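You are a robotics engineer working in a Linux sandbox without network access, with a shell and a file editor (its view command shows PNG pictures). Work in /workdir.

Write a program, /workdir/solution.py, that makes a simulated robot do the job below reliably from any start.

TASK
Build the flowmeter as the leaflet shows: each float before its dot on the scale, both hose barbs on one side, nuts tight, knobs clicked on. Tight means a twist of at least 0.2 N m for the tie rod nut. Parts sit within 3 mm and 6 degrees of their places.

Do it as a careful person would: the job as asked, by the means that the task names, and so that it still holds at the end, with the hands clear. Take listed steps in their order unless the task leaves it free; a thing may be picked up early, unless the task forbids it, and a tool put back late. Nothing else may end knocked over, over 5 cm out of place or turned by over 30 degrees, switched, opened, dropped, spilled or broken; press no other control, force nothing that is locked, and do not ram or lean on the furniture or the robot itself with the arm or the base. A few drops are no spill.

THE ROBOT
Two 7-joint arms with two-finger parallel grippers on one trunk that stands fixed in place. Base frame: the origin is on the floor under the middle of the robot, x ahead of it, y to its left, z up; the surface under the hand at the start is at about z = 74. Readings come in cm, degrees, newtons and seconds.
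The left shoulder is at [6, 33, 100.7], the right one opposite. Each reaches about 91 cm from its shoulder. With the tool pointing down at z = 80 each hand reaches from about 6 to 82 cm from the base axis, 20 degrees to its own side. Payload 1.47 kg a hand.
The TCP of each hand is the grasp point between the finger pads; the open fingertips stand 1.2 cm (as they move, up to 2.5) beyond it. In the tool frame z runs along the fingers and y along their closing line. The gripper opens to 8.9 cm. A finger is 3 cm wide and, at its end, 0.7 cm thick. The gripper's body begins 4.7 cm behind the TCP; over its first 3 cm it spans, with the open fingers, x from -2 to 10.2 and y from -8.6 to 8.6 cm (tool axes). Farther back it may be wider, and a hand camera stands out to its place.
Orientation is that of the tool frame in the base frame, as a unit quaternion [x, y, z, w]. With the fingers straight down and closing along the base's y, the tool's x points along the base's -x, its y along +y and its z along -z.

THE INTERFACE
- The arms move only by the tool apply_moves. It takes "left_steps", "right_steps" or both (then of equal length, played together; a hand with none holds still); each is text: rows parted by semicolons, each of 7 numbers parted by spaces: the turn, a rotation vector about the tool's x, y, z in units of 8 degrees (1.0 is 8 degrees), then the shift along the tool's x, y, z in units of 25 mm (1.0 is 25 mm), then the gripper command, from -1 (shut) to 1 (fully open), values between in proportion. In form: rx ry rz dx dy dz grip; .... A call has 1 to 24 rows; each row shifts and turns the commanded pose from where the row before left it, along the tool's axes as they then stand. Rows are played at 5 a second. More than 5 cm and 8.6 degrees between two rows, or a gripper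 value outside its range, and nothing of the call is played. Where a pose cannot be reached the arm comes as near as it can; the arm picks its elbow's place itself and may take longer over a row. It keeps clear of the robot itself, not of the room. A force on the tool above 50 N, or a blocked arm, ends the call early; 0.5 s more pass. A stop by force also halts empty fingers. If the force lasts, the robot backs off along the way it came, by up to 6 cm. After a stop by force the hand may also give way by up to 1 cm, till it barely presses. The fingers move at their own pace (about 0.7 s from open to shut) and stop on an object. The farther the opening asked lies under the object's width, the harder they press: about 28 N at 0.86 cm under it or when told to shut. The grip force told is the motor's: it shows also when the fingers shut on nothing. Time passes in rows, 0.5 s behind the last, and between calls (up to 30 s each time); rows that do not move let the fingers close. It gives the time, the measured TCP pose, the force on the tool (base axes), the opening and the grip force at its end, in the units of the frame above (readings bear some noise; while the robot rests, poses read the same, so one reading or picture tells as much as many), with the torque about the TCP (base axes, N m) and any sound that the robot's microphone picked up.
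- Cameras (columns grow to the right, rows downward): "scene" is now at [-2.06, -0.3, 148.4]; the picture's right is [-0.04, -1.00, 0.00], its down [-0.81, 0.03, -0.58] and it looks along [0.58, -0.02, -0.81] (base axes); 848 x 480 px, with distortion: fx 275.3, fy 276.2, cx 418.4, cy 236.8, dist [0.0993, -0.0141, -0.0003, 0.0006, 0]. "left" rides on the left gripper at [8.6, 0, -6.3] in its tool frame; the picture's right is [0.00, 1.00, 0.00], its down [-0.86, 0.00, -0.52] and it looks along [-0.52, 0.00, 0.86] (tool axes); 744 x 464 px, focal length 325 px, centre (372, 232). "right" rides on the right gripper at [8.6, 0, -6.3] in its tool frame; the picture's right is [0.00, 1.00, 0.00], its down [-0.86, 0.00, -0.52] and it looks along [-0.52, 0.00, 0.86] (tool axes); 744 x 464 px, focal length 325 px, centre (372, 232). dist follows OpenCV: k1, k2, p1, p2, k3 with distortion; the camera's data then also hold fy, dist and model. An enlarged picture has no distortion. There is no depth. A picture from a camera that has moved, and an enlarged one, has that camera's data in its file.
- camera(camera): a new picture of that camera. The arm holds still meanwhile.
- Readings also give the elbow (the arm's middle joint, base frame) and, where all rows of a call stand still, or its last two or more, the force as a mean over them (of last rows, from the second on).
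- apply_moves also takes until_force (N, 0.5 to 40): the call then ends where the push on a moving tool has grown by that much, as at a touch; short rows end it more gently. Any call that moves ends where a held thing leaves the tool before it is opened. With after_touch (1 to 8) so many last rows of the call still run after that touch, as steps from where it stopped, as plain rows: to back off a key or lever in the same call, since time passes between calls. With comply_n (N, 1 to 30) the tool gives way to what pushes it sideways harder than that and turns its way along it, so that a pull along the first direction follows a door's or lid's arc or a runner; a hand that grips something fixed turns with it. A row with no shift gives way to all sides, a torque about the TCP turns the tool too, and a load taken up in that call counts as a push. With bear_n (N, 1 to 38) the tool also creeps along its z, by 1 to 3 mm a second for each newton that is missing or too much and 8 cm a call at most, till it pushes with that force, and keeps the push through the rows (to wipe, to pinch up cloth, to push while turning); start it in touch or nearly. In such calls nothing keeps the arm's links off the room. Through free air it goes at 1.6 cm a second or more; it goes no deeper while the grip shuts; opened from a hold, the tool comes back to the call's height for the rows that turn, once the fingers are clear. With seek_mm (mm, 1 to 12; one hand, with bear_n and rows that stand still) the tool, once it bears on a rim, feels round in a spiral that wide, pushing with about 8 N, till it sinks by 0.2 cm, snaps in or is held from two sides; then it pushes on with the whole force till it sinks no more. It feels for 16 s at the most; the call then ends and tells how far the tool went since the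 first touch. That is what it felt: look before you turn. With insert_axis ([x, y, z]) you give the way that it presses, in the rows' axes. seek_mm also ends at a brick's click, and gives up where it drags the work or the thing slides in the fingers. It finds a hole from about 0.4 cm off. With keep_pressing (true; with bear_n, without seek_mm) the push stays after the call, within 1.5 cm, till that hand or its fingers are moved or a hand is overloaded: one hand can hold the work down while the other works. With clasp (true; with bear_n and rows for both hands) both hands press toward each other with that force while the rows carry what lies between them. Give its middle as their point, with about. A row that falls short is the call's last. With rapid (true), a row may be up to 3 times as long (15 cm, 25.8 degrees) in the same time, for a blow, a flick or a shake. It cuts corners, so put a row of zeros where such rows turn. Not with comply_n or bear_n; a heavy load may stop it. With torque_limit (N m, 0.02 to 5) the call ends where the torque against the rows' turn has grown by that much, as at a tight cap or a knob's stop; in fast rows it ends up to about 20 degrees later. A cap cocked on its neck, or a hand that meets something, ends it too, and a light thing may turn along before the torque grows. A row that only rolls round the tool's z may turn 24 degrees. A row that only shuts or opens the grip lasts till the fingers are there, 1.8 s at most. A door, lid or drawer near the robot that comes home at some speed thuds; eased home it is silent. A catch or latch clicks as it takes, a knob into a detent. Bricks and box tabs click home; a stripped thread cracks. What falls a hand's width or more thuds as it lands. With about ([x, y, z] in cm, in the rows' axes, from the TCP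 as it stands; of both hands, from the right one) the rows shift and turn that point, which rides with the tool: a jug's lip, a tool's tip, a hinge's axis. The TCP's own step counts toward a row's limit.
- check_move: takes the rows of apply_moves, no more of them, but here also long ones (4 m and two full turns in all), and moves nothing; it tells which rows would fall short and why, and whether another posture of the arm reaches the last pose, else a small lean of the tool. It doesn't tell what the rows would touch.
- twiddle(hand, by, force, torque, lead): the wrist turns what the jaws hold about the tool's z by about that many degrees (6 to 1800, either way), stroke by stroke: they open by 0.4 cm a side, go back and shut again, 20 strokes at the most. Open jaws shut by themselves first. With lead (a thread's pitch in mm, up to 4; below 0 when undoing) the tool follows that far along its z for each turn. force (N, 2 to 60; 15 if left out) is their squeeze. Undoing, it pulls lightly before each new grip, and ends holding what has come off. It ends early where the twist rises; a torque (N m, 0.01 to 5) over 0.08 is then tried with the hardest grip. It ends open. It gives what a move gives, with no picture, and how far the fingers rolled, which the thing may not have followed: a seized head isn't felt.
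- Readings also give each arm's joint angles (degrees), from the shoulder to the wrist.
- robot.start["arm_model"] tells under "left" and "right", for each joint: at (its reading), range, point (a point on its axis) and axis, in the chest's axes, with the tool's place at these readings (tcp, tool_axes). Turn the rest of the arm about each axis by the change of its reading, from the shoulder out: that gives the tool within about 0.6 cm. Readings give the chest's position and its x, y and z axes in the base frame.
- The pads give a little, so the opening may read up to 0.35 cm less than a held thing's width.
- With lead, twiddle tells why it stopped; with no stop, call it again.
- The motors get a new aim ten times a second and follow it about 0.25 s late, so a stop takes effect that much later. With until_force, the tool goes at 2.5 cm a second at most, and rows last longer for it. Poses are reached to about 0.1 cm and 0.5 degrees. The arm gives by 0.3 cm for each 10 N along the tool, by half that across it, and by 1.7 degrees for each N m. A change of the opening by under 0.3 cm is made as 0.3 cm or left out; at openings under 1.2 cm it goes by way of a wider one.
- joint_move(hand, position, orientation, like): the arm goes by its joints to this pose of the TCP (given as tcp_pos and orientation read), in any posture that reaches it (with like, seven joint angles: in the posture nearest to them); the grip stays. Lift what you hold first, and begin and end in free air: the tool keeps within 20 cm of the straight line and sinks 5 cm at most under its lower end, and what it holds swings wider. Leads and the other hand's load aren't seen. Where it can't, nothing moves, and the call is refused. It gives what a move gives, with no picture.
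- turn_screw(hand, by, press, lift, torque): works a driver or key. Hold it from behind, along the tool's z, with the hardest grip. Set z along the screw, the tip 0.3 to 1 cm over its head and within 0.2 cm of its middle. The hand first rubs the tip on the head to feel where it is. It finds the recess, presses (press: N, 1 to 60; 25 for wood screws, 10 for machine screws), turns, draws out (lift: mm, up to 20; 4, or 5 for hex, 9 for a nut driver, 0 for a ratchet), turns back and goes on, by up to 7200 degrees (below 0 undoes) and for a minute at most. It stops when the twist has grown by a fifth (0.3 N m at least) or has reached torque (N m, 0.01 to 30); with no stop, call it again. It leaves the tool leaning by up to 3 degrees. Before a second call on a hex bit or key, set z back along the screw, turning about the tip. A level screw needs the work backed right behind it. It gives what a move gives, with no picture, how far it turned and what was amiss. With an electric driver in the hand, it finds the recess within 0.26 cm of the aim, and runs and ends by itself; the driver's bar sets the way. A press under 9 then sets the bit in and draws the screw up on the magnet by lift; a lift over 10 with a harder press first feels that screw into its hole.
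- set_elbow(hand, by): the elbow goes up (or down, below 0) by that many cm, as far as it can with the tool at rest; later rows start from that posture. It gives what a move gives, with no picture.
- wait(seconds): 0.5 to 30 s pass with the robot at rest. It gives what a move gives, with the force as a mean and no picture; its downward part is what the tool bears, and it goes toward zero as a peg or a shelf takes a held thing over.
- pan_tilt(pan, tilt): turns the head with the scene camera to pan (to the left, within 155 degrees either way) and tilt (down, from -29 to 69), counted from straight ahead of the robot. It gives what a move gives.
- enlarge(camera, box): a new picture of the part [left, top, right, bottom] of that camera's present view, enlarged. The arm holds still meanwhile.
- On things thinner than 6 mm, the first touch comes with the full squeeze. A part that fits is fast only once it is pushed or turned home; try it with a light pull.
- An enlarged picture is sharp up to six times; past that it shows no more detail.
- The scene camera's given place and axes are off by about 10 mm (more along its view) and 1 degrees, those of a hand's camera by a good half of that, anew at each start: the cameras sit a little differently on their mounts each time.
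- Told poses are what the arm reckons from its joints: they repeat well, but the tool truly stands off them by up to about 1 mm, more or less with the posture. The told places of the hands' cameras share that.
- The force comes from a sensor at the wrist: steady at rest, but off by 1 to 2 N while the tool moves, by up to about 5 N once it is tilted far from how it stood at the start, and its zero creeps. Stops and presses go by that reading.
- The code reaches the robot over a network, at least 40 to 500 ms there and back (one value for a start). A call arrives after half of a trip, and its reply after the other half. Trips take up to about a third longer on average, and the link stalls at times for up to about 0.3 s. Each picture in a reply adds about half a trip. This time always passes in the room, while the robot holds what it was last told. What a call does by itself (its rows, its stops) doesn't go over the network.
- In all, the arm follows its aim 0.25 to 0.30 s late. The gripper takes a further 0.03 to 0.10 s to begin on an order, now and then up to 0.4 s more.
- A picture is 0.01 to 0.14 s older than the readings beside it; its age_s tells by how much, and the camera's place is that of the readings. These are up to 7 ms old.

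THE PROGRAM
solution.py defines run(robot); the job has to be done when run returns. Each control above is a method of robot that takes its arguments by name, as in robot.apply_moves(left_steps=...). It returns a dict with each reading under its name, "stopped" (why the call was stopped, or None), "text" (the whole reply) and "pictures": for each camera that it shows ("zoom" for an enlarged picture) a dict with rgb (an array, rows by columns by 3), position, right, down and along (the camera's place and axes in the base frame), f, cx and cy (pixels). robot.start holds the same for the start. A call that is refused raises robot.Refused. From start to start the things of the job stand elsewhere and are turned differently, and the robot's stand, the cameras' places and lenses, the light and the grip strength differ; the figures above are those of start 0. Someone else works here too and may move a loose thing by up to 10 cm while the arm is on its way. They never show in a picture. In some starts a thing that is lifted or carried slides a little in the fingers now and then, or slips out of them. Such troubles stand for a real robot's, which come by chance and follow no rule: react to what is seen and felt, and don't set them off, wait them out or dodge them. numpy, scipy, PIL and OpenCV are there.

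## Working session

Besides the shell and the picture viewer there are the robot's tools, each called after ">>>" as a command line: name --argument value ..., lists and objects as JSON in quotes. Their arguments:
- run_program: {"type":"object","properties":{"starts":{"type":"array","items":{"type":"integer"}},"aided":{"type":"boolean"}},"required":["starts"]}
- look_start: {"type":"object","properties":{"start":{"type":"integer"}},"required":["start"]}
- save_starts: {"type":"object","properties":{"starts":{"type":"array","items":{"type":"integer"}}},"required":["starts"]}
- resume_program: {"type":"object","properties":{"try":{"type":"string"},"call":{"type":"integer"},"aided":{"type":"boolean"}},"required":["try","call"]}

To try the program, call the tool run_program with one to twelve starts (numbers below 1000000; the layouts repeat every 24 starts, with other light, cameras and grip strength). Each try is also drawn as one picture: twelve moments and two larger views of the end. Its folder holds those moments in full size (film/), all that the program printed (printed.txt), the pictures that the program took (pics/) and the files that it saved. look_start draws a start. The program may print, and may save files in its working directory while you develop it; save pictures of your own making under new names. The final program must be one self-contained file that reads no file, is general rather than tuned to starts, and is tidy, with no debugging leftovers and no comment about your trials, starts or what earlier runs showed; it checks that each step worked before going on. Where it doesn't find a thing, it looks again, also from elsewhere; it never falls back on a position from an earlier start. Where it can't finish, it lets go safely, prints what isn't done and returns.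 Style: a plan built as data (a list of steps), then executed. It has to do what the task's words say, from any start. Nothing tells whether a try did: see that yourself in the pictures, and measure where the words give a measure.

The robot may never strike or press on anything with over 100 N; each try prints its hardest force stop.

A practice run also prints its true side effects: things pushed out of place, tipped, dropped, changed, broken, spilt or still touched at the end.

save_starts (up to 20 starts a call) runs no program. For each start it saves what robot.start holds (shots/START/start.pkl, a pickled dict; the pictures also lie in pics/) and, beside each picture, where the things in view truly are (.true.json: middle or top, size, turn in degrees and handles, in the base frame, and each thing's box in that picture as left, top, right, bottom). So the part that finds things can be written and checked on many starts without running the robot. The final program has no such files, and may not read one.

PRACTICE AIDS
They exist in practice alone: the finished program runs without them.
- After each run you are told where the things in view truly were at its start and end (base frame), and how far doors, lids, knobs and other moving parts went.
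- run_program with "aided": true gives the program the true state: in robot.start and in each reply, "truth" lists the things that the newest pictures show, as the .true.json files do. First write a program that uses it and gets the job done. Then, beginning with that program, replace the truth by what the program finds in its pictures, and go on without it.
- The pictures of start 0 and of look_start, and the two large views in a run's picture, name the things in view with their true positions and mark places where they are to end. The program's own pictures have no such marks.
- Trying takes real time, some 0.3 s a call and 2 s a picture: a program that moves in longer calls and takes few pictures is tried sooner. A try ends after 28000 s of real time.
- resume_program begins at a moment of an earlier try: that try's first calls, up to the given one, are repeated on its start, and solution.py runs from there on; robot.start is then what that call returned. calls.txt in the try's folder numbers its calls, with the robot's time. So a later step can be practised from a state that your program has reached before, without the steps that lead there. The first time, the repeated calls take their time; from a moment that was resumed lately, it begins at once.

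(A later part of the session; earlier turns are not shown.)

```bash
cd /workdir; cat src/04_finding.py
```

```text
# ---------------------------------------------------------------- finding things

CELL = 0.75
GROUND_SHAPE = (220, 320)
GROUND = grid(CELL * np.arange(GROUND_SHAPE[0]) - 35, CELL * np.arange(GROUND_SHAPE[1]) - 120, [TABLE])
FLAT_DOUBT = np.array([1.0, 1.0, 0, 0, 0, 3.0])


def placed(things):
    return [(thing.kind.shape, thing.pose) for thing in things]


class Relief:
    """A map of the height of the highest of some points within a margin."""
    STEP = CELL / 3

    def __init__(self, cloud, margin):
        self.heights = np.full(3 * np.array(GROUND_SHAPE), TABLE, np.float32)
        np.maximum.at(self.heights, self.cells(cloud), cloud[:, 2])
        self.heights = cv2.dilate(self.heights, disc(2 * margin / self.STEP))

    def cells(self, points):
        return tuple(np.clip((points[..., k] - GROUND[0, k]) / self.STEP + 0.5, 0, size - 1).astype(int)
                     for k, size in enumerate(self.heights.shape))

    def at(self, points):
        return self.heights[self.cells(points)]

    def lift(self, poses, points):
        """How far each pose must rise to bring all of the points that ride with it above the map."""
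        points = carry(poses, points)
        return (self.at(points) - points[..., 2]).max(1)


def likely_poses(views, kind, cells, count):
    """Poses on the given cells of the ground at which the colours best suit a large thing."""
    headings = np.arange(0, 360 / len(kind.headings), 6)
    scores = np.ones((len(headings), len(cells)))
    for points, colours in kind.patches:
        heights, layer = np.unique(points[:, 2], return_inverse=True)
        seen = np.array([[view.lookup(view.colours, GROUND + height * Z) for height in heights] for view in views])
        shares = ((((seen & colours) > 0).sum(0) + 0.12) / ((seen > 0).sum(0) + 0.3)).astype(np.float32)
        for score, heading in zip(scores, headings):
            steps = np.round(carry(turn(Z, heading), points) / CELL).astype(int)
            offsets = layer * len(GROUND) + steps[:, 0] * GROUND_SHAPE[1] + steps[:, 1]
            score *= np.take(shares, cells + offsets[:, None], mode="clip").mean(0)
    poses = []
    for _ in range(count):
        way, cell = np.unravel_index(np.argmax(scores), scores.shape)
        poses.append(flat(*GROUND[cells[cell]], headings[way]))
        near = np.linalg.norm(GROUND[cells] - GROUND[cells[cell]], axis=1) < 2.5
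        scores[np.ix_(np.abs(wrap(headings - headings[way])) < 20, near)] = 0
    return poses


def showing(views, kind, pose):
    """In how many of the views, in shares, a thing shows the colour that tells which way round it stands."""
    points, colours = kind.tell
    return sum(((view.lookup(view.picture.colours, carry(pose, points)) & colours) > 0).mean() for view in views)


def without_glare(colours):
    """The colours, with the white patches that shine on brass counted as gold."""
    count, labels = cv2.connectedComponents((colours == WHITE).astype(np.uint8))
    grown = cv2.dilate(labels.astype(np.float32), np.ones((9, 9))).astype(int)
    ring = (grown > 0) & (labels == 0)
    gold = (colours == GOLD) * (1 + 5 * binary_fill_holes(labels))
    golden = np.bincount(grown[ring], gold[ring], count) / (np.bincount(grown[ring], minlength=count) + 1)
    return np.where(golden[labels] > 0.3, GOLD, colours).astype(np.uint8)


def blobs(view):
    """The small round parts that stand out from the table, each as (thing standing upright, pixels of its hull)."""
    found, colours = [], without_glare(view.colours)
    grain = int(max(1, 0.12 * view.scale(view.at_height(view.size / 2, TABLE))))
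    for colour in (GREEN, BLUE, RED, GOLD, NEUTRAL):
        mask = cv2.morphologyEx(((colours & colour) > 0).astype(np.uint8), cv2.MORPH_OPEN, disc(2), iterations=grain)
        for contour in cv2.findContours(mask, cv2.RETR_EXTERNAL, cv2.CHAIN_APPROX_SIMPLE)[0]:
            hull = cv2.convexHull(contour)
            moments = cv2.moments(hull)
            if moments["m00"] < 10:
                continue
            pixel = np.array([moments["m10"], moments["m01"]]) / moments["m00"]
            brightness = view.picture.tint[cv2.fillConvexPoly(np.zeros_like(mask), hull, 1) > 0, 2].mean()
            hue = colour if colour != NEUTRAL else WHITE if brightness > view.picture.table[2] - 0.25 else DARK
            things = [Thing(kind, frame(view.at_height(pixel, TABLE + kind.shape.middle[2]) - kind.shape.middle))
                      for kind in SMALL if kind.colour == hue]
            area = moments["m00"] + cv2.arcLength(hull, True) / 2
            misfits = [np.log(area / cv2.contourArea(cv2.convexHull(view.project(
                carry(thing.pose, thing.kind.shape.hulls[0])).astype(np.float32)))) for thing in things]
            best = int(np.argmin(np.abs(misfits)))
            thing, scale = things[best], view.scale(things[best].middle)
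            if not -0.9 < misfits[best] < 0.9 or scale < 3.5:
                continue
            rim = np.vstack([segment(a, b, 2)[0] for a, b in zip(hull[:, 0], np.roll(hull[:, 0], 1, 0))])
            ring = view.at_height(rim + unit(rim - pixel) * (2 + 0.6 * scale), TABLE)
            sharp = view.nearest_edges(rim, unit(rim - pixel), 3)[1].mean()
            if (view.lookup(view.colours, ring) == TAN).mean() > 0.55 and sharp > 0.35:
                found.append((thing, hull))
                blank = pixel + (hull[:, 0] - pixel) * 1.2 + unit(hull[:, 0] - pixel) * 2
                cv2.fillConvexPoly(colours, np.round(blank).astype(np.int32), 0)
    return found


def resting(kind, stance, x, y, heading=0.0):
    """The pose of a round part that stands (0), lies (90) or stands on its head (180) with its middle over x, y."""
    height = kind.shape.high[0] if stance == 90 else kind.shape.middle[2]
    return flat(x, y, TABLE + height, heading) @ turn(Y, stance) @ frame(-kind.shape.middle)


def stance_of(pose):
    return 90 * round(angle_between(pose[:3, 2], Z) / 90)


def examine(view, thing, hull):
    """Which part a blob in a close view is, and how it rests. Gives the kind and the fit, or two Nones."""
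    blob = cv2.fillConvexPoly(np.zeros(view.size[::-1], np.uint8), hull, 1) > 0
    pixel, results = view.project(thing.middle), []

    def overlap(kind, pose):
        covered = view.silhouette([(kind.shape, pose)])
        return (covered & blob).sum() / (covered | blob).sum()

    for kind in (kind for kind in SMALL if kind.colour == thing.kind.colour):
        for stance, odds in ((0, 0.03), (180, 0.0), (90, -0.03)):
            spot = view.at_height(pixel, carry(resting(kind, stance, 0, 0), kind.shape.middle)[2])[:2]
            guesses = [resting(kind, stance, *spot, heading) for heading in range(0, 360 if stance == 90 else 1, 20)]
            guess = max(guesses, key=lambda pose: overlap(kind, pose))
            if overlap(kind, guess) < 0.35:
                continue
            pivot = frame(carry(guess, kind.shape.middle))
            for flip in (0, 180) if stance == 90 else (0,):
                start = pivot @ turn(Z, flip) @ inverse(pivot) @ guess
                found = fit([view], kind.shape, start, (0.6, 0.6, 0, 0, 0, 16 * (stance == 90)),
                            (0, 0, 0.08, 0, 0, 0), pivot, tries=2)
                results.append((found.merit + 0.4 * overlap(kind, found.pose) + odds, kind, found))
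    return max(results, key=lambda result: result[0], default=(0, None, None))[1:]


def tinted(view, colour, scale, decoys):
    """The pixels of that colour that no decoy covers. Dark ones are those that are darker than their surroundings."""
    picture = view.picture
    mask = without_glare(picture.classify(1.4 if colour == BLUE else 1.0)) == colour
    if colour == DARK:
        hollow = cv2.morphologyEx(picture.tint[..., 2].copy(), cv2.MORPH_BLACKHAT, np.ones((int(3.2 * scale),) * 2))
        mask = (picture.colours & NEUTRAL > 0) & (hollow > 0.4)
    mask = (mask & ~view.silhouette(view.screens + decoys, round(0.25 * scale))).astype(np.uint8)
    return cv2.morphologyEx(mask, cv2.MORPH_OPEN, disc(1.3 * scale)) if colour == DARK else mask


def crossing(views, colour, decoys, points):
    """The one of the points at which all the views show that colour, or None."""
    sure = np.ones(len(points))
    for view in views:
        scale = np.median(view.scale(points))
        sure *= view.lookup(cv2.GaussianBlur(tinted(view, colour, scale, decoys).astype(np.float32), (0, 0),
                                             0.7 * scale), points)
    log("crossing", sure.max() ** (1 / len(views)), points[np.argmax(sure)])  # DEV
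    return points[np.argmax(sure)] if sure.max() > 0.04 ** len(views) else None


def tumbles(step):
    """Turns that point the z axis every way, about that many degrees apart."""
    return np.array([turn(Z, heading) @ turn(Y, tilt) for tilt in spaced(0, 180, step)
                     for heading in spaced(0, 360, step / (np.sin(np.radians(tilt)) + 1e-3))[1:]])


def fit_fallen(views, kind, point):
    """The pose of a round part that has its beacon near the point and may lie any way."""
    shape, step = kind.shape, 23 if kind.colour else 5

    def foot(poses):
        return carry(poses, shape.cloud)[..., 2].min(-1) - TABLE

    def anyhow(guess):
        found = fit(views, shape, guess, (0.25, 0.25, 0.25, 0.6 * step, 0.6 * step, 0), tries=1)
        return replace(found, support=found.support - max(0, -foot(found.pose) - 0.1))

    def on_table(guess):
        stance, middle = stance_of(guess), carry(guess, shape.middle)
        guess = resting(kind, stance, *middle[:2], heading_of(guess[:3, 2]))
        found = fit(views, shape, guess, (0.6, 0.6, 0, 0, 0, 10 * (stance == 90)), (0, 0, 0.08, 0, 0, 0),
                    frame(carry(guess, shape.middle)), tries=2)
        return replace(found, support=found.support + 0.05)

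    poses = frame(point) @ tumbles(step) @ shift(z=-kind.beacon[1])
    if kind.tell:
        poses = poses[foot(poses) > min(-1.2, foot(poses).max() - 0.1)]
        band = np.array([[showing(views, kind, pose @ shift(z=z)) for z in (-1.3, 0, 1.3)] for pose in poses])
        poses = poses[np.argsort(band @ (0.5, -1, 0.5))[:120]]
    motions = nudges(grid(*[spaced(-0.6, 0.6, 0.3)] * 3, [0], [0], [0]))
    scores = np.array([sum(edge_scores(view, shape, pose, motions, round(0.15 * view.scale(point))) for view in views)
                       for pose in poses])
    guesses = [poses[index] @ motions[np.argmax(scores[index])] for index in np.argsort(-scores.max(1))[:7]]
    fits = sorted(map(anyhow, guesses), key=lambda found: -found.support)[:2]
    fits += [anyhow(found.pose @ shift(z=shape.high[2]) @ turn(X, 180)) for found in fits]
    fits += [on_table(found.pose) for found in fits if foot(found.pose) < 0.7]
    log("fallen", kind.name, *[(round(f.support, 2), round(angle_between(f.pose[:3, 2], Z))) for f in fits])  # DEV
    best = max(fits, key=lambda found: found.merit)
    axis, tilt = best.pose[:3, 2], angle_between(best.pose[:3, 2], Z)
    tilt = 180 * round(tilt / 180) if abs(tilt - 90) > 90 - 0.3 * step else tilt
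    middle = flat(*carry(best.pose, shape.middle), heading_of(axis))
    return replace(best, pose=middle @ turn(Y, tilt) @ frame(-shape.middle))


def straight_edges(view, near):
    """The straight edges that a view shows around a point, each as the rays to its two ends."""
    lines = cv2.createLineSegmentDetector(quant=1.0).detect(cv2.cvtColor(view.picture.rgb, cv2.COLOR_RGB2GRAY))[0]
    ends = np.zeros((0, 2, 2)) if lines is None else lines.reshape(-1, 2, 2)
    middles = view.at_height(ends.mean(1), TABLE + 4)
    keep = ((np.linalg.norm(ends[:, 0] - ends[:, 1], axis=1) > 2.2 * view.scale(middles))
            & (np.linalg.norm((middles - near)[:, :2], axis=1) < 25) & (view.lookup(view.colours, middles) > 0))
    return view.at_height(ends[keep], TABLE) - view.eye


def edges_in_space(views, near):
    """The straight edges that two of the views agree on, each as its two ends."""
    def meeting(eye, rays, other_eye, normals):
        return eye + rays * ((normals @ (other_eye - eye))[:, None] / np.einsum("nij,nj->ni", rays, normals))[..., None]

    found = []
    for (eye, rays), (other_eye, others) in combinations([(view.eye, straight_edges(view, near)) for view in views], 2):
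        normals, other_normals = (unit(np.cross(pairs[:, 0], pairs[:, 1])) for pairs in (rays, others))
        a, b = np.nonzero(np.abs(normals @ other_normals.T) < 0.99)
        ends = np.stack([meeting(eye, rays[a], other_eye, other_normals[b]),
                         meeting(other_eye, others[b], eye, normals[a])], axis=1)
        way = unit(ends[:, 0, 1] - ends[:, 0, 0])
        marks = np.sort(np.einsum("nkij,nj->nki", ends - ends[:, :1, :1], way), axis=2)
        shared = np.column_stack([marks[..., 0].max(1), marks[..., 1].min(1)])
        keep = (shared[:, 1] - shared[:, 0] > 2.2) & (np.abs(ends[..., 2] - TABLE - 9).max((1, 2)) < 9.6)
        found.append((ends[:, 0, :1] + shared[..., None] * way[:, None])[keep])
    return np.concatenate(found)


def line_scores(views, ends):
    """How well the views show each of these straight edges."""
    points, scores = ends[..., :1, :] + spaced(0.05, 0.95, 0.13)[:, None] * np.diff(ends, axis=-2), []
    for view in views:
        pixels = view.project(points)
        way = np.round(heading_of(pixels[..., -1:, :] - pixels[..., :1, :]) / 22.5 + 4).astype(int) % 8
        pixels = np.round(pixels).astype(int)
        inside = view.inside(pixels)
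        strength = view.picture.edge_maps(2)[way, pixels[..., 1] * inside, pixels[..., 0] * inside]
        scores.append((strength * inside).mean(-1, dtype=float))
    return np.mean(scores, axis=0)


def tumbled_poses(views, kind, near, known):
    """Poses near a point that lay an edge of a plate or block along an edge in the views, the likeliest first."""
    box, edges, scored = kind.shape.solids[0], edges_in_space(views, near), []
    corners = grid(*zip(box.low, box.high))
    outline = np.array([corners[[a, a | bit]] for a in range(8) for bit in (1, 2, 4) if not a & bit])
    outline = outline[np.linalg.norm(outline[:, 0] - outline[:, 1], axis=1) > 1].reshape(-1, 3)
    edges = edges[known.distance(edges).max(1) > 0.6]
    lengths = np.linalg.norm(edges[:, 0] - edges[:, 1], axis=1)
    for index in np.argsort(-line_scores(views, edges) ** 3 * lengths)[:80]:
        way, spare = edges[index, 1] - edges[index, 0], abs(box.high[0] - lengths[index] / 2) + 0.3
        along = flat(*edges[index].mean(0), heading_of(way)) @ turn(Y, angle_between(way, Z) - 90)
        poses = along @ nudges(grid(spaced(-spare, spare, 0.4), [0], [0], range(-180, 180, 4), [0], [0]))
        poses = np.concatenate([poses @ turn(Z, flip) @ frame(-box.low * (0, 1, 1)) for flip in (0, 180)])
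        poses = poses[carry(poses, corners)[..., 2].min(1) > TABLE - 0.7]
        if len(poses):
            scores = line_scores(views, carry(poses, outline).reshape(len(poses), -1, 2, 3)).mean(1)
            scores -= 0.005 * np.linalg.norm((carry(poses, [kind.shape.middle])[:, 0] - near)[:, :2], axis=1)
            scored.append((scores.max(), poses[np.argmax(scores)]))
    poses, middles = [], [np.zeros(3)]
    for _, pose in sorted(scored, key=lambda entry: -entry[0]):
        cloud = carry(pose, kind.shape.cloud)
        gap = min(known.distance(cloud).min(), cloud[:, 2].min() - TABLE)
        if abs(gap) < 1 and np.linalg.norm(middles - cloud.mean(0), axis=1).min() > 0.8:
            poses.append(pose)
            middles.append(cloud.mean(0))
    return poses


def variants(kind, pose):
    """The poses that put the box of a plate or block in much the same place."""
    box = kind.shape.solids[0]
    middle, size = (box.low + box.high) / 2, box.high - box.low
    return [pose @ frame(middle, rotation) @ frame(-middle) for rotation in Rotation.create_group("O").as_matrix()
            if np.abs(np.abs(rotation) @ size - size).max() < 1]


def fit_tumbled(views, kind, last, others):
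    """The pose of a plate or block that may lie any way near its last pose, among other things. None if none shows.

    Of poses that look alike, the one counts that the thing has come to by the shortest way.
    """
    def refined(guess, tries=1):
        return fit(clear, kind.shape, guess, (0.3, 0.3, 0.3, 3, 2, 2), tries=tries)

    def likelihood(found):
        facing = [view for view in views if kind.tell and carry(inverse(found.pose), view.eye)[1] < -3 or kind is BLOCK]
        shown = showing(facing, kind, found.pose) - 0.2 * len(facing) if facing else 0
        swung = angle_between(found.pose[:3, 0], last[:3, 0])
        return found.merit + 0.2 * shown - 0.002 * swung - np.dot(apart(last, found.pose), (0.002, 0.0005))

    near, clear = carry(last, kind.shape.middle), [view.behind(others) for view in views]
    guesses = tumbled_poses(views, kind, near, joined(others))[:6]
    if not guesses:
        return None
    fits = list(map(refined, guesses))
    log("tumbled", *[(round(float(f.support), 2), f.tested, carry(f.pose, kind.shape.middle)) for f in fits])  # DEV
    best = max(fits, key=lambda found: found.merit)
    for _ in range(2):
        best = max(map(refined, variants(kind, refined(best.pose, 4).pose)), key=likelihood)
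    return prefer(best, refined(best.pose, 4), 0)


class Bench:
    """What is known of the table and of the things on it."""

    def __init__(self):
        self.things = []
        self.bare = np.zeros(len(GROUND), bool)
        self.rim = np.array([[0, 0, 1e3]])
        self.dots = {}  # for each column, the float that the scale's dot asks for
        self.last = {}  # for each kind, the pose in which one was last lost sight of

    def one(self, kind):
        return next((thing for thing in self.things if thing.kind is kind), None)

    def loose(self, kind):
        return [thing for thing in self.things if thing.kind is kind and not thing.seat
                and not any(other.lost for other in (thing, thing.on) if other)]

    def count(self, kind):
        return len(self.loose(kind)) + sum(thing.kind is kind for thing in self.things if thing.seat)

    def occupant(self, seat):
        return next((thing for thing in self.things if thing.seat and thing.seat.place == seat.place), None)

    def forget(self, *things):
        self.last.update({thing.kind: thing.pose for thing in things})
        self.things = [thing for thing in self.things if thing not in things]

    def riders(self, thing):
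        return [other for other in self.things if other.on is thing]

    def near(self, point):
        return [thing for thing in self.things if np.linalg.norm(thing.middle - point) < 25 + thing.kind.shape.radius]

    def small_at(self, point):
        return [thing for thing in self.things if thing.kind.colour and not thing.on
                and np.linalg.norm(thing.middle - point) < 1.6]

    def whole(self, thing):
        """The shape of a thing together with all that stands on it."""
        return joined([(shape, inverse(thing.pose) @ pose) for shape, pose in placed([thing, *self.riders(thing)])])

    def move(self, thing, pose):
        for rider in self.riders(thing):
            rider.pose = pose @ inverse(thing.pose) @ rider.pose
        thing.pose, thing.lost = pose, False

    def inland(self, points):
        """How far inside the table's rim each point lies."""
        return -(points[..., :2] @ self.rim[:, :2].T + self.rim[:, 2]).max(-1)

    def edge_at(self, point):
        """The nearest place on the rim, as a level pose whose x points outward."""
        side = self.rim[np.argmax(self.rim @ (*point[:2], 1))]
        return flat(*point[:2], TABLE, heading_of(side)) @ shift(self.inland(point))

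    def note_rim(self, view, edge):
        """Corrects the rim from a close view of a place on it. Tells how much farther out it is."""
        across = spaced(-4, 4, 0.1)
        seen = view.lookup(view.colours, carry(edge, grid(across, spaced(-9, 9, 1), [0]))).reshape(len(across), -1)
        usable = (seen > 0).all(0) & (seen[:10] == TAN).all(0) & (seen[-10:] != TAN).all(0)
        if usable.sum() < 4:
            self.update([view])
            raise Setback("the table's edge is not where it seemed")
        beyond = np.median(across[(seen[:, usable] == TAN).sum(0)])
        self.rim[self.rim[:, :2] @ edge[:2, 0] > 0.95, 2] -= beyond
        return beyond

    def cloud(self, without=()):
        return np.vstack([np.zeros((0, 3))] + [carry(thing.pose, thing.kind.shape.cloud)
                                               for thing in self.things if thing not in without])

    def update(self, views):
        """Takes in wide views of the table as it is now."""
        for view in views:
            self.bare |= (view.lookup(view.colours, GROUND) == TAN) & (view.scale(GROUND) > 3.5)
        solid = cv2.morphologyEx(self.bare.reshape(GROUND_SHAPE).astype(np.uint8), cv2.MORPH_OPEN, np.ones((5, 5)))
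        _, labels, stats, _ = cv2.connectedComponentsWithStats(solid)
        if len(stats) < 2:
            return
        self.rim = ConvexHull(GROUND[labels.ravel() == 1 + np.argmax(stats[1:, cv2.CC_STAT_AREA]), :2]).equations
        for kind in LARGE:
            self.locate(kind, views)
        for view in views:
            self.note_small(view)
        if self.loose(SCALE) and not self.dots:
            self.read_scale(self.one(SCALE), views)

    def read_scale(self, scale, views):
        seen = np.array([view.lookup(view.picture.colours, carry(scale.pose, DOTS + offset))
                         for view in views for offset in grid((-0.3, 0, 0.3), [0], (-0.3, 0, 0.3))])
        votes = np.array([(seen == kind.colour).sum(0) for kind in FLOATS])
        if votes.max(0).min() >= 4 and len(set(votes.argmax(0))) == len(FLOATS):
            self.dots = {x: FLOATS[index] for x, index in zip(COLUMNS, votes.argmax(0))}

    def locate(self, kind, views):
        """Confirms a large thing where it was, or else searches for it."""
        known = self.one(kind)
        if known and known.seat:
            return
        others = [thing for thing in self.things if not thing.kind.colour and not thing.lost
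                  and known not in (thing, thing.on or thing)]
        views = [view.behind(placed(others)) for view in views]
        full = [(kind.shape, np.eye(4))] + [(held.shape, pose) for held, pose in kind.holds]
        shape = self.whole(known) if known else joined(full)
        if known and not known.lost:
            found = fit(views, shape, known.pose, FLAT_DOUBT / 2, tries=1)
            if found.support > 0.5 and found.tested > 150:
                self.move(known, found.pose)
            if found.support > 0.4 or found.tested < 150:
                return
            known.lost = True
        fits = []
        for guess in likely_poses(views, kind, np.flatnonzero(self.inland(GROUND) > -3), 3):
            rough = fit(views, shape, guess, 1.5 * FLAT_DOUBT, tries=2)
            fits += [fit(views, shape, rough.pose @ turn(Z, heading), FLAT_DOUBT / 2, tries=1)
                     for heading in kind.headings[1:] if not kind.tell] + [rough]
            if max(found.support for found in fits) > 0.7:
                break
        found = max(fits, key=lambda found: found.support * min(1, found.tested / 150))
        lead = showing(views, kind, found.pose) - showing(views, kind, found.pose @ turn(Z, 180)) if kind.tell else 1
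        log("locate", kind.name, *fits, round(lead, 2))  # DEV
        if found.support < 0.5 or found.tested < 150 or abs(lead) < 0.45:
            return
        pose = found.pose @ turn(Z, 180 * (lead < 0))
        if known:
            self.move(known, pose)
        else:
            thing = Thing(kind, pose)
            self.things += [thing] + [Thing(held, pose @ place, thing) for held, place in kind.holds]

    def decoys(self, kind):
        """What is known and might be taken for a fallen part of that kind, as (shape, pose) pairs."""
        pairs = []
        for thing in self.things:
            solids = thing.kind.shape.solids
            if thing.kind in (BASE, RACK, STAND, BLOCK):
                solids = [solid for solid in solids if not isinstance(solid, Box)]
            doubtful = thing.kind.colour and not thing.seat and self.count(thing.kind) > STOCK[thing.kind]
            if solids and (thing.kind is kind or not doubtful):
                pairs.append((Shape(solids), thing.pose))
        return pairs

    def suspects(self, view, kind):
        """The points at which a wide view shows patches that may be fallen parts of that kind."""
        scale = view.scale(view.at_height(view.size / 2, TABLE))
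        mask = cv2.morphologyEx(tinted(view, kind.beacon[0], scale, self.decoys(kind)), cv2.MORPH_CLOSE, disc(scale / 2))
        _, _, stats, pixels = cv2.connectedComponentsWithStats(mask)
        relief, found = Relief(self.cloud(), 0.5), []
        for area, pixel in zip(stats[1:, cv2.CC_STAT_AREA], pixels[1:]):
            ray = np.array([view.at_height(pixel, height) for height in spaced(TABLE + 19, TABLE, 0.25)])
            point = ray[np.argmax(ray[:, 2] < relief.at(ray) + 1)]
            area /= view.scale(point) ** 2
            if (0.6 if kind.colour else 0.12) < area < 14 and self.inland(point) > 0:
                found.append(point)
        return found

    def add_fallen(self, kind, pose):
        """Notes a fallen part in place of whatever it has been taken for."""
        part = Thing(kind, pose, fallen=True)
        self.things = [thing for thing in self.things if thing.seat or not thing.kind.colour
                       or kind.shape.distance(carry(inverse(pose), thing.middle)) > 0.4]
        cloud = carry(pose, kind.shape.cloud)
        part.on = next((thing for thing in self.things if thing.kind in LARGE[1:] and not thing.on
                        and thing.kind.shape.distance(carry(inverse(thing.pose), cloud)).min() < 1), None)
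        self.things.append(part)
        return part

    def note_small(self, view):
        """Forgets the small parts whose places the view shows bare, and notes those that it shows. Gives its blobs."""
        view = view.behind(placed(thing for thing in self.things if not thing.kind.colour and not thing.lost))
        found = [(thing, hull) for thing, hull in blobs(view) if self.inland(thing.middle) > 0.5]
        for thing in [thing for thing in self.things if thing.kind.colour and not thing.on]:
            core = thing.middle + grid((-0.3, 0, 0.3), (-0.3, 0, 0.3), [0])
            if (view.lookup(view.colours, core) == TAN).all() and view.scale(thing.middle) > 3.5:
                self.forget(thing)
        noted = []
        for thing, hull in found:
            same = self.small_at(thing.middle)
            if not (same and same[0].kind.colour == thing.kind.colour
                    and (same[0].lost or np.linalg.norm(same[0].middle - thing.middle) < 0.6)):
                self.forget(*same)
                self.things.append(thing)
                same = [thing]
            noted.append((same[0], hull))
        return noted
```

```bash
cd /workdir; cat src/05_kinematics.py; sed -n 1,330p src/06_planning.py
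```

```text
# ---------------------------------------------------------------- the arm's joints

JOINT_MARGIN = 8.0
FULL_STRETCH = 63.5  # from the shoulder to the wrist
WRIST = 24.7         # from the wrist to the TCP


class Chain:
    """The joints of one arm. Postures are arrays of seven angles; all methods take many at once."""

    def __init__(self, model, chest):
        self.at, self.range = np.array(model["at"]), np.array(model["range"])
        self.points = carry(chest, model["point"])
        self.axes = unit(np.array(model["axis"]) @ chest[:3, :3].T)
        self.tool = chest @ frame(model["tcp"], Rotation.from_matrix(np.transpose(model["tool_axes"])).as_matrix())
        self.shoulder = self.points[0]
        self.cross = np.array([np.cross(np.eye(3), axis) for axis in self.axes])

    def forward(self, postures):
        """The tool's poses, and each joint's point and axis."""
        count = len(postures)
        rotation, offset = np.tile(np.eye(3), (count, 1, 1)), np.zeros((count, 3))
        points, axes = np.empty((count, 7, 3)), np.empty((count, 7, 3))
        angles = np.radians(postures - self.at)[..., None, None]
        sin, cos = np.sin(angles), np.cos(angles)
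        for k, cross in enumerate(self.cross):
            points[:, k], axes[:, k] = rotation @ self.points[k] + offset, rotation @ self.axes[k]
            rotation = rotation @ (np.eye(3) + sin[:, k] * cross + (1 - cos[:, k]) * cross @ cross)
            offset = points[:, k] - rotation @ self.points[k]
        poses = np.tile(np.eye(4), (count, 1, 1))
        poses[:, :3, :3], poses[:, :3, 3] = rotation, offset
        return poses @ self.tool, points, axes

    def solve(self, poses, seeds=None):
        """Postures with the elbow up for these poses, and the strain of each: infinite if it is out of reach."""
        poses = np.asarray(poses).reshape(-1, 4, 4)
        if seeds is None:
            away = poses[:, :3, 3] - 20 * poses[:, :3, 2] - self.shoulder
            postures = np.tile([0.0, 10.0, 0.0, 100.0, 0.0, 80.0, 0.0], (len(poses), 1))
            postures[:, 0] = np.degrees(np.arctan2(away[:, 1], away[:, 0])) * np.sign(self.axes[0, 2])
            tool, _, axes = self.forward(postures)
            wanted = poses[:, :3, 0]
            postures[:, 6] = np.degrees(np.arctan2((np.cross(tool[:, :3, 0], wanted) * axes[:, 6]).sum(1),
                                                   (tool[:, :3, 0] * wanted).sum(1)))
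        else:
            postures = np.array(np.broadcast_to(seeds, (len(poses), 7)), float)
        low, high = self.range[:, 0] + JOINT_MARGIN, self.range[:, 1] - JOINT_MARGIN
        most_roll = high[6] - 15 if seeds is None else np.maximum(high[6] - 15, np.abs(postures[:, 6]) + 3)
        for count in range(30):
            tool, points, axes = self.forward(postures)
            error = np.hstack([poses[:, :3, 3] - tool[:, :3, 3], 20 * np.radians(rotation_vector(
                poses[:, :3, :3] @ tool[:, :3, :3].transpose(0, 2, 1)))])
            size = np.linalg.norm(error, axis=1)
            if size.max() < 0.02 and count > 5:
                break
            slopes = np.concatenate([np.cross(axes, tool[:, None, :3, 3] - points), 20 * axes], axis=2)
            back = slopes @ np.linalg.inv(slopes.transpose(0, 2, 1) @ slopes + 2 * np.eye(6))
            pull = -np.radians(postures) * (0, 0, 0.6, 0, 0.15, 0, 0) * (count < 18 and seeds is None)
            wish = error * np.minimum(1, 15 / (size + 1e-9))[:, None] - np.einsum("nji,nj->ni", slopes, pull)
            postures += np.degrees(np.clip(np.einsum("nji,ni->nj", back, wish) + pull, -0.5, 0.5))
            postures[:, 6] = wrap(postures[:, 6])
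            postures[:, :6] = np.clip(postures[:, :6], low[:6], high[:6])
        stretch = np.linalg.norm(points[:, 4] - self.shoulder, axis=1)
        spare = np.minimum(postures - low, high - postures)
        strain = 2 * (np.maximum(stretch - 55, 0) / 8) ** 2 + (np.maximum(1 - spare[:, 3:] / 45, 0) ** 2).sum(1)
        reached = (size < 0.1) & (stretch < FULL_STRETCH) & (np.abs(postures[:, 6]) < most_roll)
        return postures, np.where(reached, strain + (postures[:, 4] / 90) ** 2, np.inf)


# ---------------------------------------------------------------- planning

SPINS = np.array([turn(Z, angle) for angle in range(0, 360, 15)])
LOOK_HEIGHT, ROD_LOOK_HEIGHT = 4.5, 7.0
SIDESTEPS = np.vstack([[0, 0]] + [circle(radius, 0, 100)[0][:, :2] for radius in (3, 6, 10, 15)])
LEDGES = np.array([0, 0.6, 1.2, 1.55])  # heights of the low edges that a fallen part may lie against
DRAGS = circle(2.8, 0, 100)[0]
BRINK = 1.8  # how far inside the rim the middle of a plate lies that is to be scooped up
SPREAD = 7.0  # the opening with which the fingertips slide and turn a plate
SQUARE = grid(*[spaced(-5.4, 5.4, 1.8)] * 2, [0])  # points under a lying plate
SLIDE_UNITS = np.array([1, 1, 1 / 7])  # what a cm along x or y and a degree count in a plate's way
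PAD_EDGE = np.vstack([grid(spaced(-1.57, 1.57, 0.3), [0], [0]), grid((-1.57, 1.57), [0], spaced(-3, 0, 0.3))])


@dataclass
class Goal:
    """A part is to be let go in one of these poses. It comes from above. The other fields are as for a Seat."""
    poses: np.ndarray
    level: float = TABLE
    rim: float = np.inf
    lean: float = 65.0
    firm: bool = True
    push: float = 3.0
    entry: float = 0.4  # how far it goes down after it meets what takes it
    slack: float = 1.0  # how much higher it may come to rest
    seat: Seat = None

    @property
    def hover(self):
        return self.entry + 2.2


@dataclass
class Transfer:
    """One hand takes a thing at the pose pick, carries it in the pose hold, and lets it go at the pose place."""
    cost: float
    arm: "Arm"
    thing: Thing
    hold: np.ndarray
    pick: np.ndarray
    place: np.ndarray
    goal: Goal


@dataclass
class Course:
    """A tow of the base: the rod's x, the bearing and the length. Things in the way must first leave the ground."""
    rod: float
    bearing: float
    length: float
    arm: "Arm"
    grip: np.ndarray
    in_the_way: list
    ground: np.ndarray


@dataclass
class Stroke:
    """Fingertips bear on a thing in the pose start, and drag it through the motions."""
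    arm: "Arm"
    start: np.ndarray
    opening: float
    motions: list


def slant(plate):
    """How far a plate's face is from upright."""
    return abs(angle_between(plate.pose[:3, 1], Z) - 90)


def lies_flat(thing):
    return thing.kind in PLATES and carry(thing.pose, thing.kind.shape.corners)[:, 2].max() < TABLE + 1


def spot_of(plate):
    """The place on the table under a lying plate's middle, as a level pose whose x points to the plate's top."""
    return flat(*plate.middle[:2], TABLE, heading_of(plate.pose[:3, 2]))


def place_of(spot, near=(0, 0, 0)):
    """A spot's x, y and heading, this within half a turn of that of the place near."""
    return np.append(spot[:2, 3], near[2] + wrap(heading_of(spot[:3, 0]) - near[2]))


def spots_at(places):
    return flats(np.insert(places[:, :2], 2, TABLE, axis=1), places[:, 2])


def laid(plate, spot):
    """The pose of a lying plate on that spot."""
    face_up = turn(Y, 90) @ turn(Z, 90 * np.sign(plate.pose[2, 1]))
    return spot @ shift(z=plate.kind.width / 2) @ face_up @ frame(-plate.kind.shape.middle)


def scoop(plate, pick):
    """The opening, and two poses, that bring the fingers round the top of a fallen plate.

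    On its further way to the pose pick the lower finger raises the plate, if that lies too flat to be held.
    """
    normal, top = pick[:3, 1] * np.sign(pick[2, 1]), plate.pose[:3, 2]
    raised = unit(top - normal * (top @ normal))
    steep = np.tan(np.radians(angle_between(raised, top)))
    under = frame(plate.kind.shape.high[2] * (top - raised) + 1.5 * steep * normal) @ pick
    return plate.kind.opening + 2.2 * steep, [frame(3.5 * raised) @ under, under]


def touching(point, height, pitches=(0, 15, -15, 30, -30)):
    """Poses of the fingertips that point down at that place."""
    return np.concatenate([shift(*point, height) @ SPINS @ turn(Y, 180 + pitch) for pitch in pitches])


def spun(kind, pose):
    """The poses that are the same to a part and leave the fingers' closing line level."""
    poses = pose @ SPINS if kind.round else pose[None]
    return poses[np.abs(poses[:, 2, 1]) < max(0.2, np.abs(poses[:, 2, 1]).min() + 0.01)]


def seat_goal(seat, base):
    entry = seat.mouth - seat.place[2] - seat.drop
    return Goal(spun(seat.kind, base @ shift(*seat.place) @ shift(z=seat.drop)), base[2, 3] + seat.level, seat.rim,
                seat.lean, seat.firm, seat.push, entry, np.clip(0.45 * entry, 0.3, 0.45), seat)


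def lean_of(poses):
    return np.degrees(np.arccos(np.clip(-poses[..., 2, 2], -1, 1)))


def alike(poses, pose, angle):
    """Which of the poses are near that pose and turned from it by less than the angle."""
    return ((np.linalg.norm(poses[:, :3, 3] - pose[:3, 3], axis=1) < 9)
            & (np.linalg.norm(rotation_vector(inverse(pose) @ poses), axis=1) < angle))


class Space:
    """The room that things, the table and the robot's trunk leave to an arm."""

    def __init__(self, bench, arms, without=()):
        self.bench, self.things = bench, bench.cloud(without)
        column, feet = cylinder(10, 62, 108).surface(2.5), [arm.chain.shoulder * (1, 1, 0) for arm in arms]
        neck = cylinder(4, 62, 150).surface(2.5) + np.mean(feet, axis=0) - 10 * X
        self.robot = np.vstack([column + foot for foot in feet] + [neck])
        self.cloud = np.vstack([self.things, self.robot])

    def gap(self, shape, pose, above=-np.inf, within=3.0):
        """How near a shape comes to anything that is higher than above."""
        points = self.cloud[(np.linalg.norm(self.cloud - carry(pose, shape.middle), axis=1) < shape.radius + within)
                            & (self.cloud[:, 2] > above)]
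        points = (points - pose[:3, 3]) @ pose[:3, :3]
        points = points[np.all((points > shape.low - within) & (points < shape.high + within), axis=1)]
        to_table = carry(pose, shape.corners)[:, 2].min() - TABLE if above < TABLE - 1 else within
        return min(shape.distance(points).min(initial=within), to_table)

    def arm_gap(self, chain, posture):
        """How near the forearm and the wrist come to things or to the table."""
        joints = chain.forward(posture[None])[1][0]
        centres = joints[4] + spaced(0, 1, 0.2)[:, None] * (joints[3] - joints[4])
        to_things = np.linalg.norm(self.things[::5, None] - centres, axis=2).min(initial=20)
        return min(to_things - 9, centres[:, 2].min() - TABLE - 7)

    def at_work(self, pose, opening):
        """The hand's least gap where it comes straight down to work. The fingers may come close to what is below."""
        tips = carry(pose, fingers(opening).corners)[:, 2].min()
        return min(self.gap(fingers(opening), pose, above=tips - 0.05), self.gap(BODY, pose) - 0.6)

    def under_way(self, pose, opening, load):
        """The least gap of the hand and of what it holds."""
        shapes = [(fingers(opening), pose), (BODY, pose)] + ([(load.kind.shape, pose @ load.pose)] if load else [])
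        return min(self.gap(shape, at) for shape, at in shapes)

    def lets_scoop(self, plate, chain, posture, pick):
        """Whether the fingers can get round the top of a fallen plate. Beyond the rim they may go below the table."""
        opening, poses = scoop(plate, pick)
        postures, strain = chain.solve(poses, posture)
        points, wrists = carry(poses[1], fingers(round(opening, 1)).cloud), chain.forward(postures)[1][:, 4]
        return (np.isfinite(strain).all() and cKDTree(self.robot).query(wrists)[0].min() > 8
                and ((points[:, 2] > TABLE + 0.1) | (self.bench.inland(points) < -0.6)).all()
                and all(self.gap(fingers(round(opening, 1)), pose, TABLE) > 0.05 and self.gap(BODY, pose, TABLE) > 0.6
                        for pose in (*poses, between(poses[1], pick, 0.5))))

    def sight(self, eye, focus):
        """A cost for things near a line of sight, and for a line that is nearly level."""
        ray, offsets = unit(eye - focus), self.things - focus
        along = offsets @ ray
        amid = (along > 2.2) & (along < np.linalg.norm(eye - focus))
        miss = np.linalg.norm(offsets[amid] - along[amid, None] * ray, axis=1).min(initial=2.0)
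        return (2 - miss) ** 2 + (max(0, angle_between(ray, Z) - 65) / 12) ** 2


@dataclass
class Site:
    """Where a hand is to work: its opening, from how much higher it looks first, at what, and an easy lean."""
    opening: float
    raised: float
    focus: np.ndarray
    easy_lean: float
    least_gap: float = 0.05
    plate: Thing = None  # the fallen plate that is to be taken there

    @classmethod
    def of_thing(cls, thing):
        return cls(thing.kind.release, LOOK_HEIGHT, carry(thing.pose, np.mean(thing.kind.zone) * Z), 35,
                   plate=thing if thing.fallen and thing.kind in PLATES else None)

    @classmethod
    def of_goal(cls, goal, kind):
        return cls(kind.release, goal.hover, goal.poses[0, :3, 3] + goal.entry * Z, 22)

    def rate(self, arm, poses, shunned):
        """Postures for these poses of the hand, and their costs. Poses near shunned ones cost more."""
        postures, costs = np.zeros((len(poses), 7)), np.full(len(poses), np.inf)
        near = np.linalg.norm(carry(poses, [-WRIST * Z])[:, 0] - arm.chain.shoulder, axis=1) < FULL_STRETCH + 8
        if near.any():
            above, high = arm.chain.solve(shift(z=self.raised) @ poses[near])
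            postures[near], low = arm.chain.solve(poses[near], above)
            costs[near] = (low + high) / 2
        costs += (lean_of(poses) / self.easy_lean) ** 2 + 0.15 * (lean_of(poses) > 3)
        costs += np.minimum(25 * np.abs(poses[:, 2, 1]), 6)
        costs += 0.002 * np.abs(postures[:, 6] - arm.posture[6]) + 0.6 * ~alike(poses, arm.aim, 5)
        return postures, costs + 2.0 * sum(alike(poses, pose, 35) for pose in shunned)

    def cheapest(self, space, arm, poses, postures, costs, bound):
        """The best of these poses once the hand's room and view are counted, as (cost, pose)."""
        best = (bound, None)
        for index in np.argsort(costs):
            if costs[index] >= best[0]:
                break
            gap, eye = space.at_work(poses[index], self.opening), (poses[index] @ MOUNT)[:3, 3] + self.raised * Z
            if gap < self.least_gap:
                continue
            cost = costs[index] + 2.5 * max(0, 1.2 - gap) ** 2 + space.sight(eye, self.focus)
            if cost < best[0] and space.arm_gap(arm.chain, postures[index]) > 1.5 and (
                    not self.plate or space.lets_scoop(self.plate, arm.chain, postures[index], poses[index])):
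                best = (cost, poses[index])
        return best


def best_hold(kind, pitch, aside, limits):
    """The hold with that pitch that gets the most of a part between the pads, aside of their middle, and that length.

    Each limit (the part's pose, level, rim) keeps the pads above that level within rim of the part's axis.
    """
    pitched = turn(Y, 180 + pitch)
    tips = grid(spaced(-1.6, 1.6, 0.08), [0], spaced(kind.zone[0] - 0.8, kind.zone[1] + 0.6, 0.05))
    edges = tips[:, None] + carry(pitched, PAD_EDGE)
    free = np.ones(len(tips), bool)
    for pose, level, rim in limits:
        free &= ((edges @ pose[2, :3] + pose[2, 3] > level + 0.17) | (np.abs(edges[..., 0]) > rim)).all(1)
    axis = (grid([0], [0], spaced(*kind.zone, 0.05)) - tips[:, None]) @ pitched[:3, :3]
    covered = (np.abs(axis[..., 0]) < 1.35) & (axis[..., 2] < -0.1) & (axis[..., 2] > -3.6)
    lengths = 0.05 * covered.sum(1) * free
    middles = (axis * covered[..., None]).sum(1) / np.maximum(covered.sum(1), 1)[:, None]
    astray = (0.2 + abs(aside)) * np.abs(middles[:, 0] - aside)
    best = np.argmax(np.minimum(lengths, 1) + 0.3 * lengths - astray + 0.05 * middles[:, 2] - 2 * (lengths < 0.3))
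    return inverse(frame(tips[best]) @ pitched @ shift(z=-fingertip(kind.width))), lengths[best]


def grips(thing, goal, floor=TABLE, aside=0):
    """The ways to hold a thing for a goal, each as (cost, hold, the hand's poses at the start, those at the goal)."""
    kind, starts = thing.kind, spun(thing.kind, thing.pose)
    if kind in PLATES:
        raising = -np.sign(thing.pose[2, 1]) * np.unique(np.maximum(slant(thing) - np.array([45, 60]), 0))
        starts = np.array([thing.pose @ turn(X, roll) for roll in (raising if thing.fallen else (0, -4.5, 4.5))])
    for flip, pitch in grid((0,) if kind.round else (0, 180), np.arange(-180, 180, 7.5)):
        facing = turn(Z, flip) @ turn(Y, 180 + pitch)
        begin, end = starts[lean_of(starts @ facing) < 65], goal.poses[lean_of(goal.poses @ facing) < goal.lean]
        if not len(begin) or not len(end):
            continue
        hold, length = best_hold(kind, pitch, aside, [(begin[0] @ turn(Z, flip), floor, np.inf),
                                                      (end[0] @ turn(Z, flip), goal.level, goal.rim)])
        for offset in kind.offsets if length > 0.28 else ():
            held = hold @ turn(Z, flip) @ shift(-offset)
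            if BODY.distance(carry(held, kind.shape.cloud)).min() > 0.5:
                cost = 2 * max(0, 1 - length) + 0.1 * abs(offset)
                yield cost, held, begin @ inverse(held), end @ inverse(held)


def plan_route(space, arm, goal, opening):
    """Legs, each a list of poses, that take the hand from where it is to the goal: up, across and down."""
    def gap(pose):
        return space.under_way(pose, opening, arm.load)

    def climb(pose, posture, height):
        """A pose at that height that is reached in a straight line, and its posture."""
        rise, need = max(0.0, height - pose[2, 3]), np.clip(gap(pose) - 0.35, 0.05, 1.2) if gap(pose) > 0.1 else -np.inf
        vias = np.array([shift(*offset, rise) @ pose for offset in SIDESTEPS])
        postures, strain = arm.chain.solve(vias, posture)
        for index in np.argsort(strain + np.linalg.norm(SIDESTEPS, axis=1) / 2)[:min(12, np.isfinite(strain).sum())]:
            shares = spaced(0, 1, 1.5 / (apart(pose, vias[index])[0] + 1e-3))[1:]
            if gap(vias[index]) > 2 and all(gap(between(pose, vias[index], share)) > need for share in shares):
                return vias[index], postures[index]
        return None

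    end, strain = arm.chain.solve(goal)
    if np.isinf(strain[0]):
        raise Setback("a pose is out of reach")
    lowest = max(goal[2, 3], arm.aim[2, 3]) if arm.load else TABLE + ROD_TOP + 5
    for height in lowest + np.array([0, 2, 4, 6, 8, 11, 14, 17, 21, 26]):
        up, down = climb(arm.aim, arm.posture, height), climb(goal, end[0], height)
        if not up or not down:
            continue
        postures = up[1] + spaced(0, 1, 3 / (np.abs(down[1] - up[1]).max() + 1))[1:, None] * (down[1] - up[1])
        across = list(arm.chain.forward(postures)[0])[:-1]
        if all(gap(pose) > 2 for pose in across) and all(space.arm_gap(arm.chain, q) > 2 for q in postures[::3]):
            return [[up[0]], across + [down[0]], [goal]]
    raise Setback("there is no free way for the hand")


def cheapest_way(spots, tolls, start, end):
    """A smooth line over some of the spots from start to end, along which the tolls add up to the least."""
    tree = cKDTree(spots)
    links = tree.sparse_distance_matrix(tree, 4.6 * CELL, output_type="coo_matrix")
    links.data *= tolls[links.row] + tolls[links.col]
    first, last = tree.query([start, end])[1]
    way, onward = [first], dijkstra(links, indices=last, return_predecessors=True)[1]
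    while onward[way[-1]] >= 0:
        way.append(onward[way[-1]])
    corners = np.vstack([start, spots[way[1:-1]], end])
    marks = np.append(0, np.cumsum(np.linalg.norm(np.diff(corners, axis=0), axis=1)))
    line = np.column_stack([np.interp(np.linspace(0, marks[-1], 100), marks, values) for values in corners.T])
    padded = np.pad(line, ((99, 99), (0, 0)), "reflect", reflect_type="odd")
    return gaussian_filter1d(padded, 150 / max(marks[-1], 6), axis=0)[99:-99]


def low_route(space, arm, goal):
    """Legs that carry a load low and over bare table, where it takes least harm if it slips. None if there are none."""
    chain, start, end = arm.chain, arm.aim[:3, 3] * (1, 1, 0), goal[:3, 3] * (1, 1, 0)
    final, strain = chain.solve(goal)
    if np.isinf(strain[0]) or np.linalg.norm(end - start) < 4:
```

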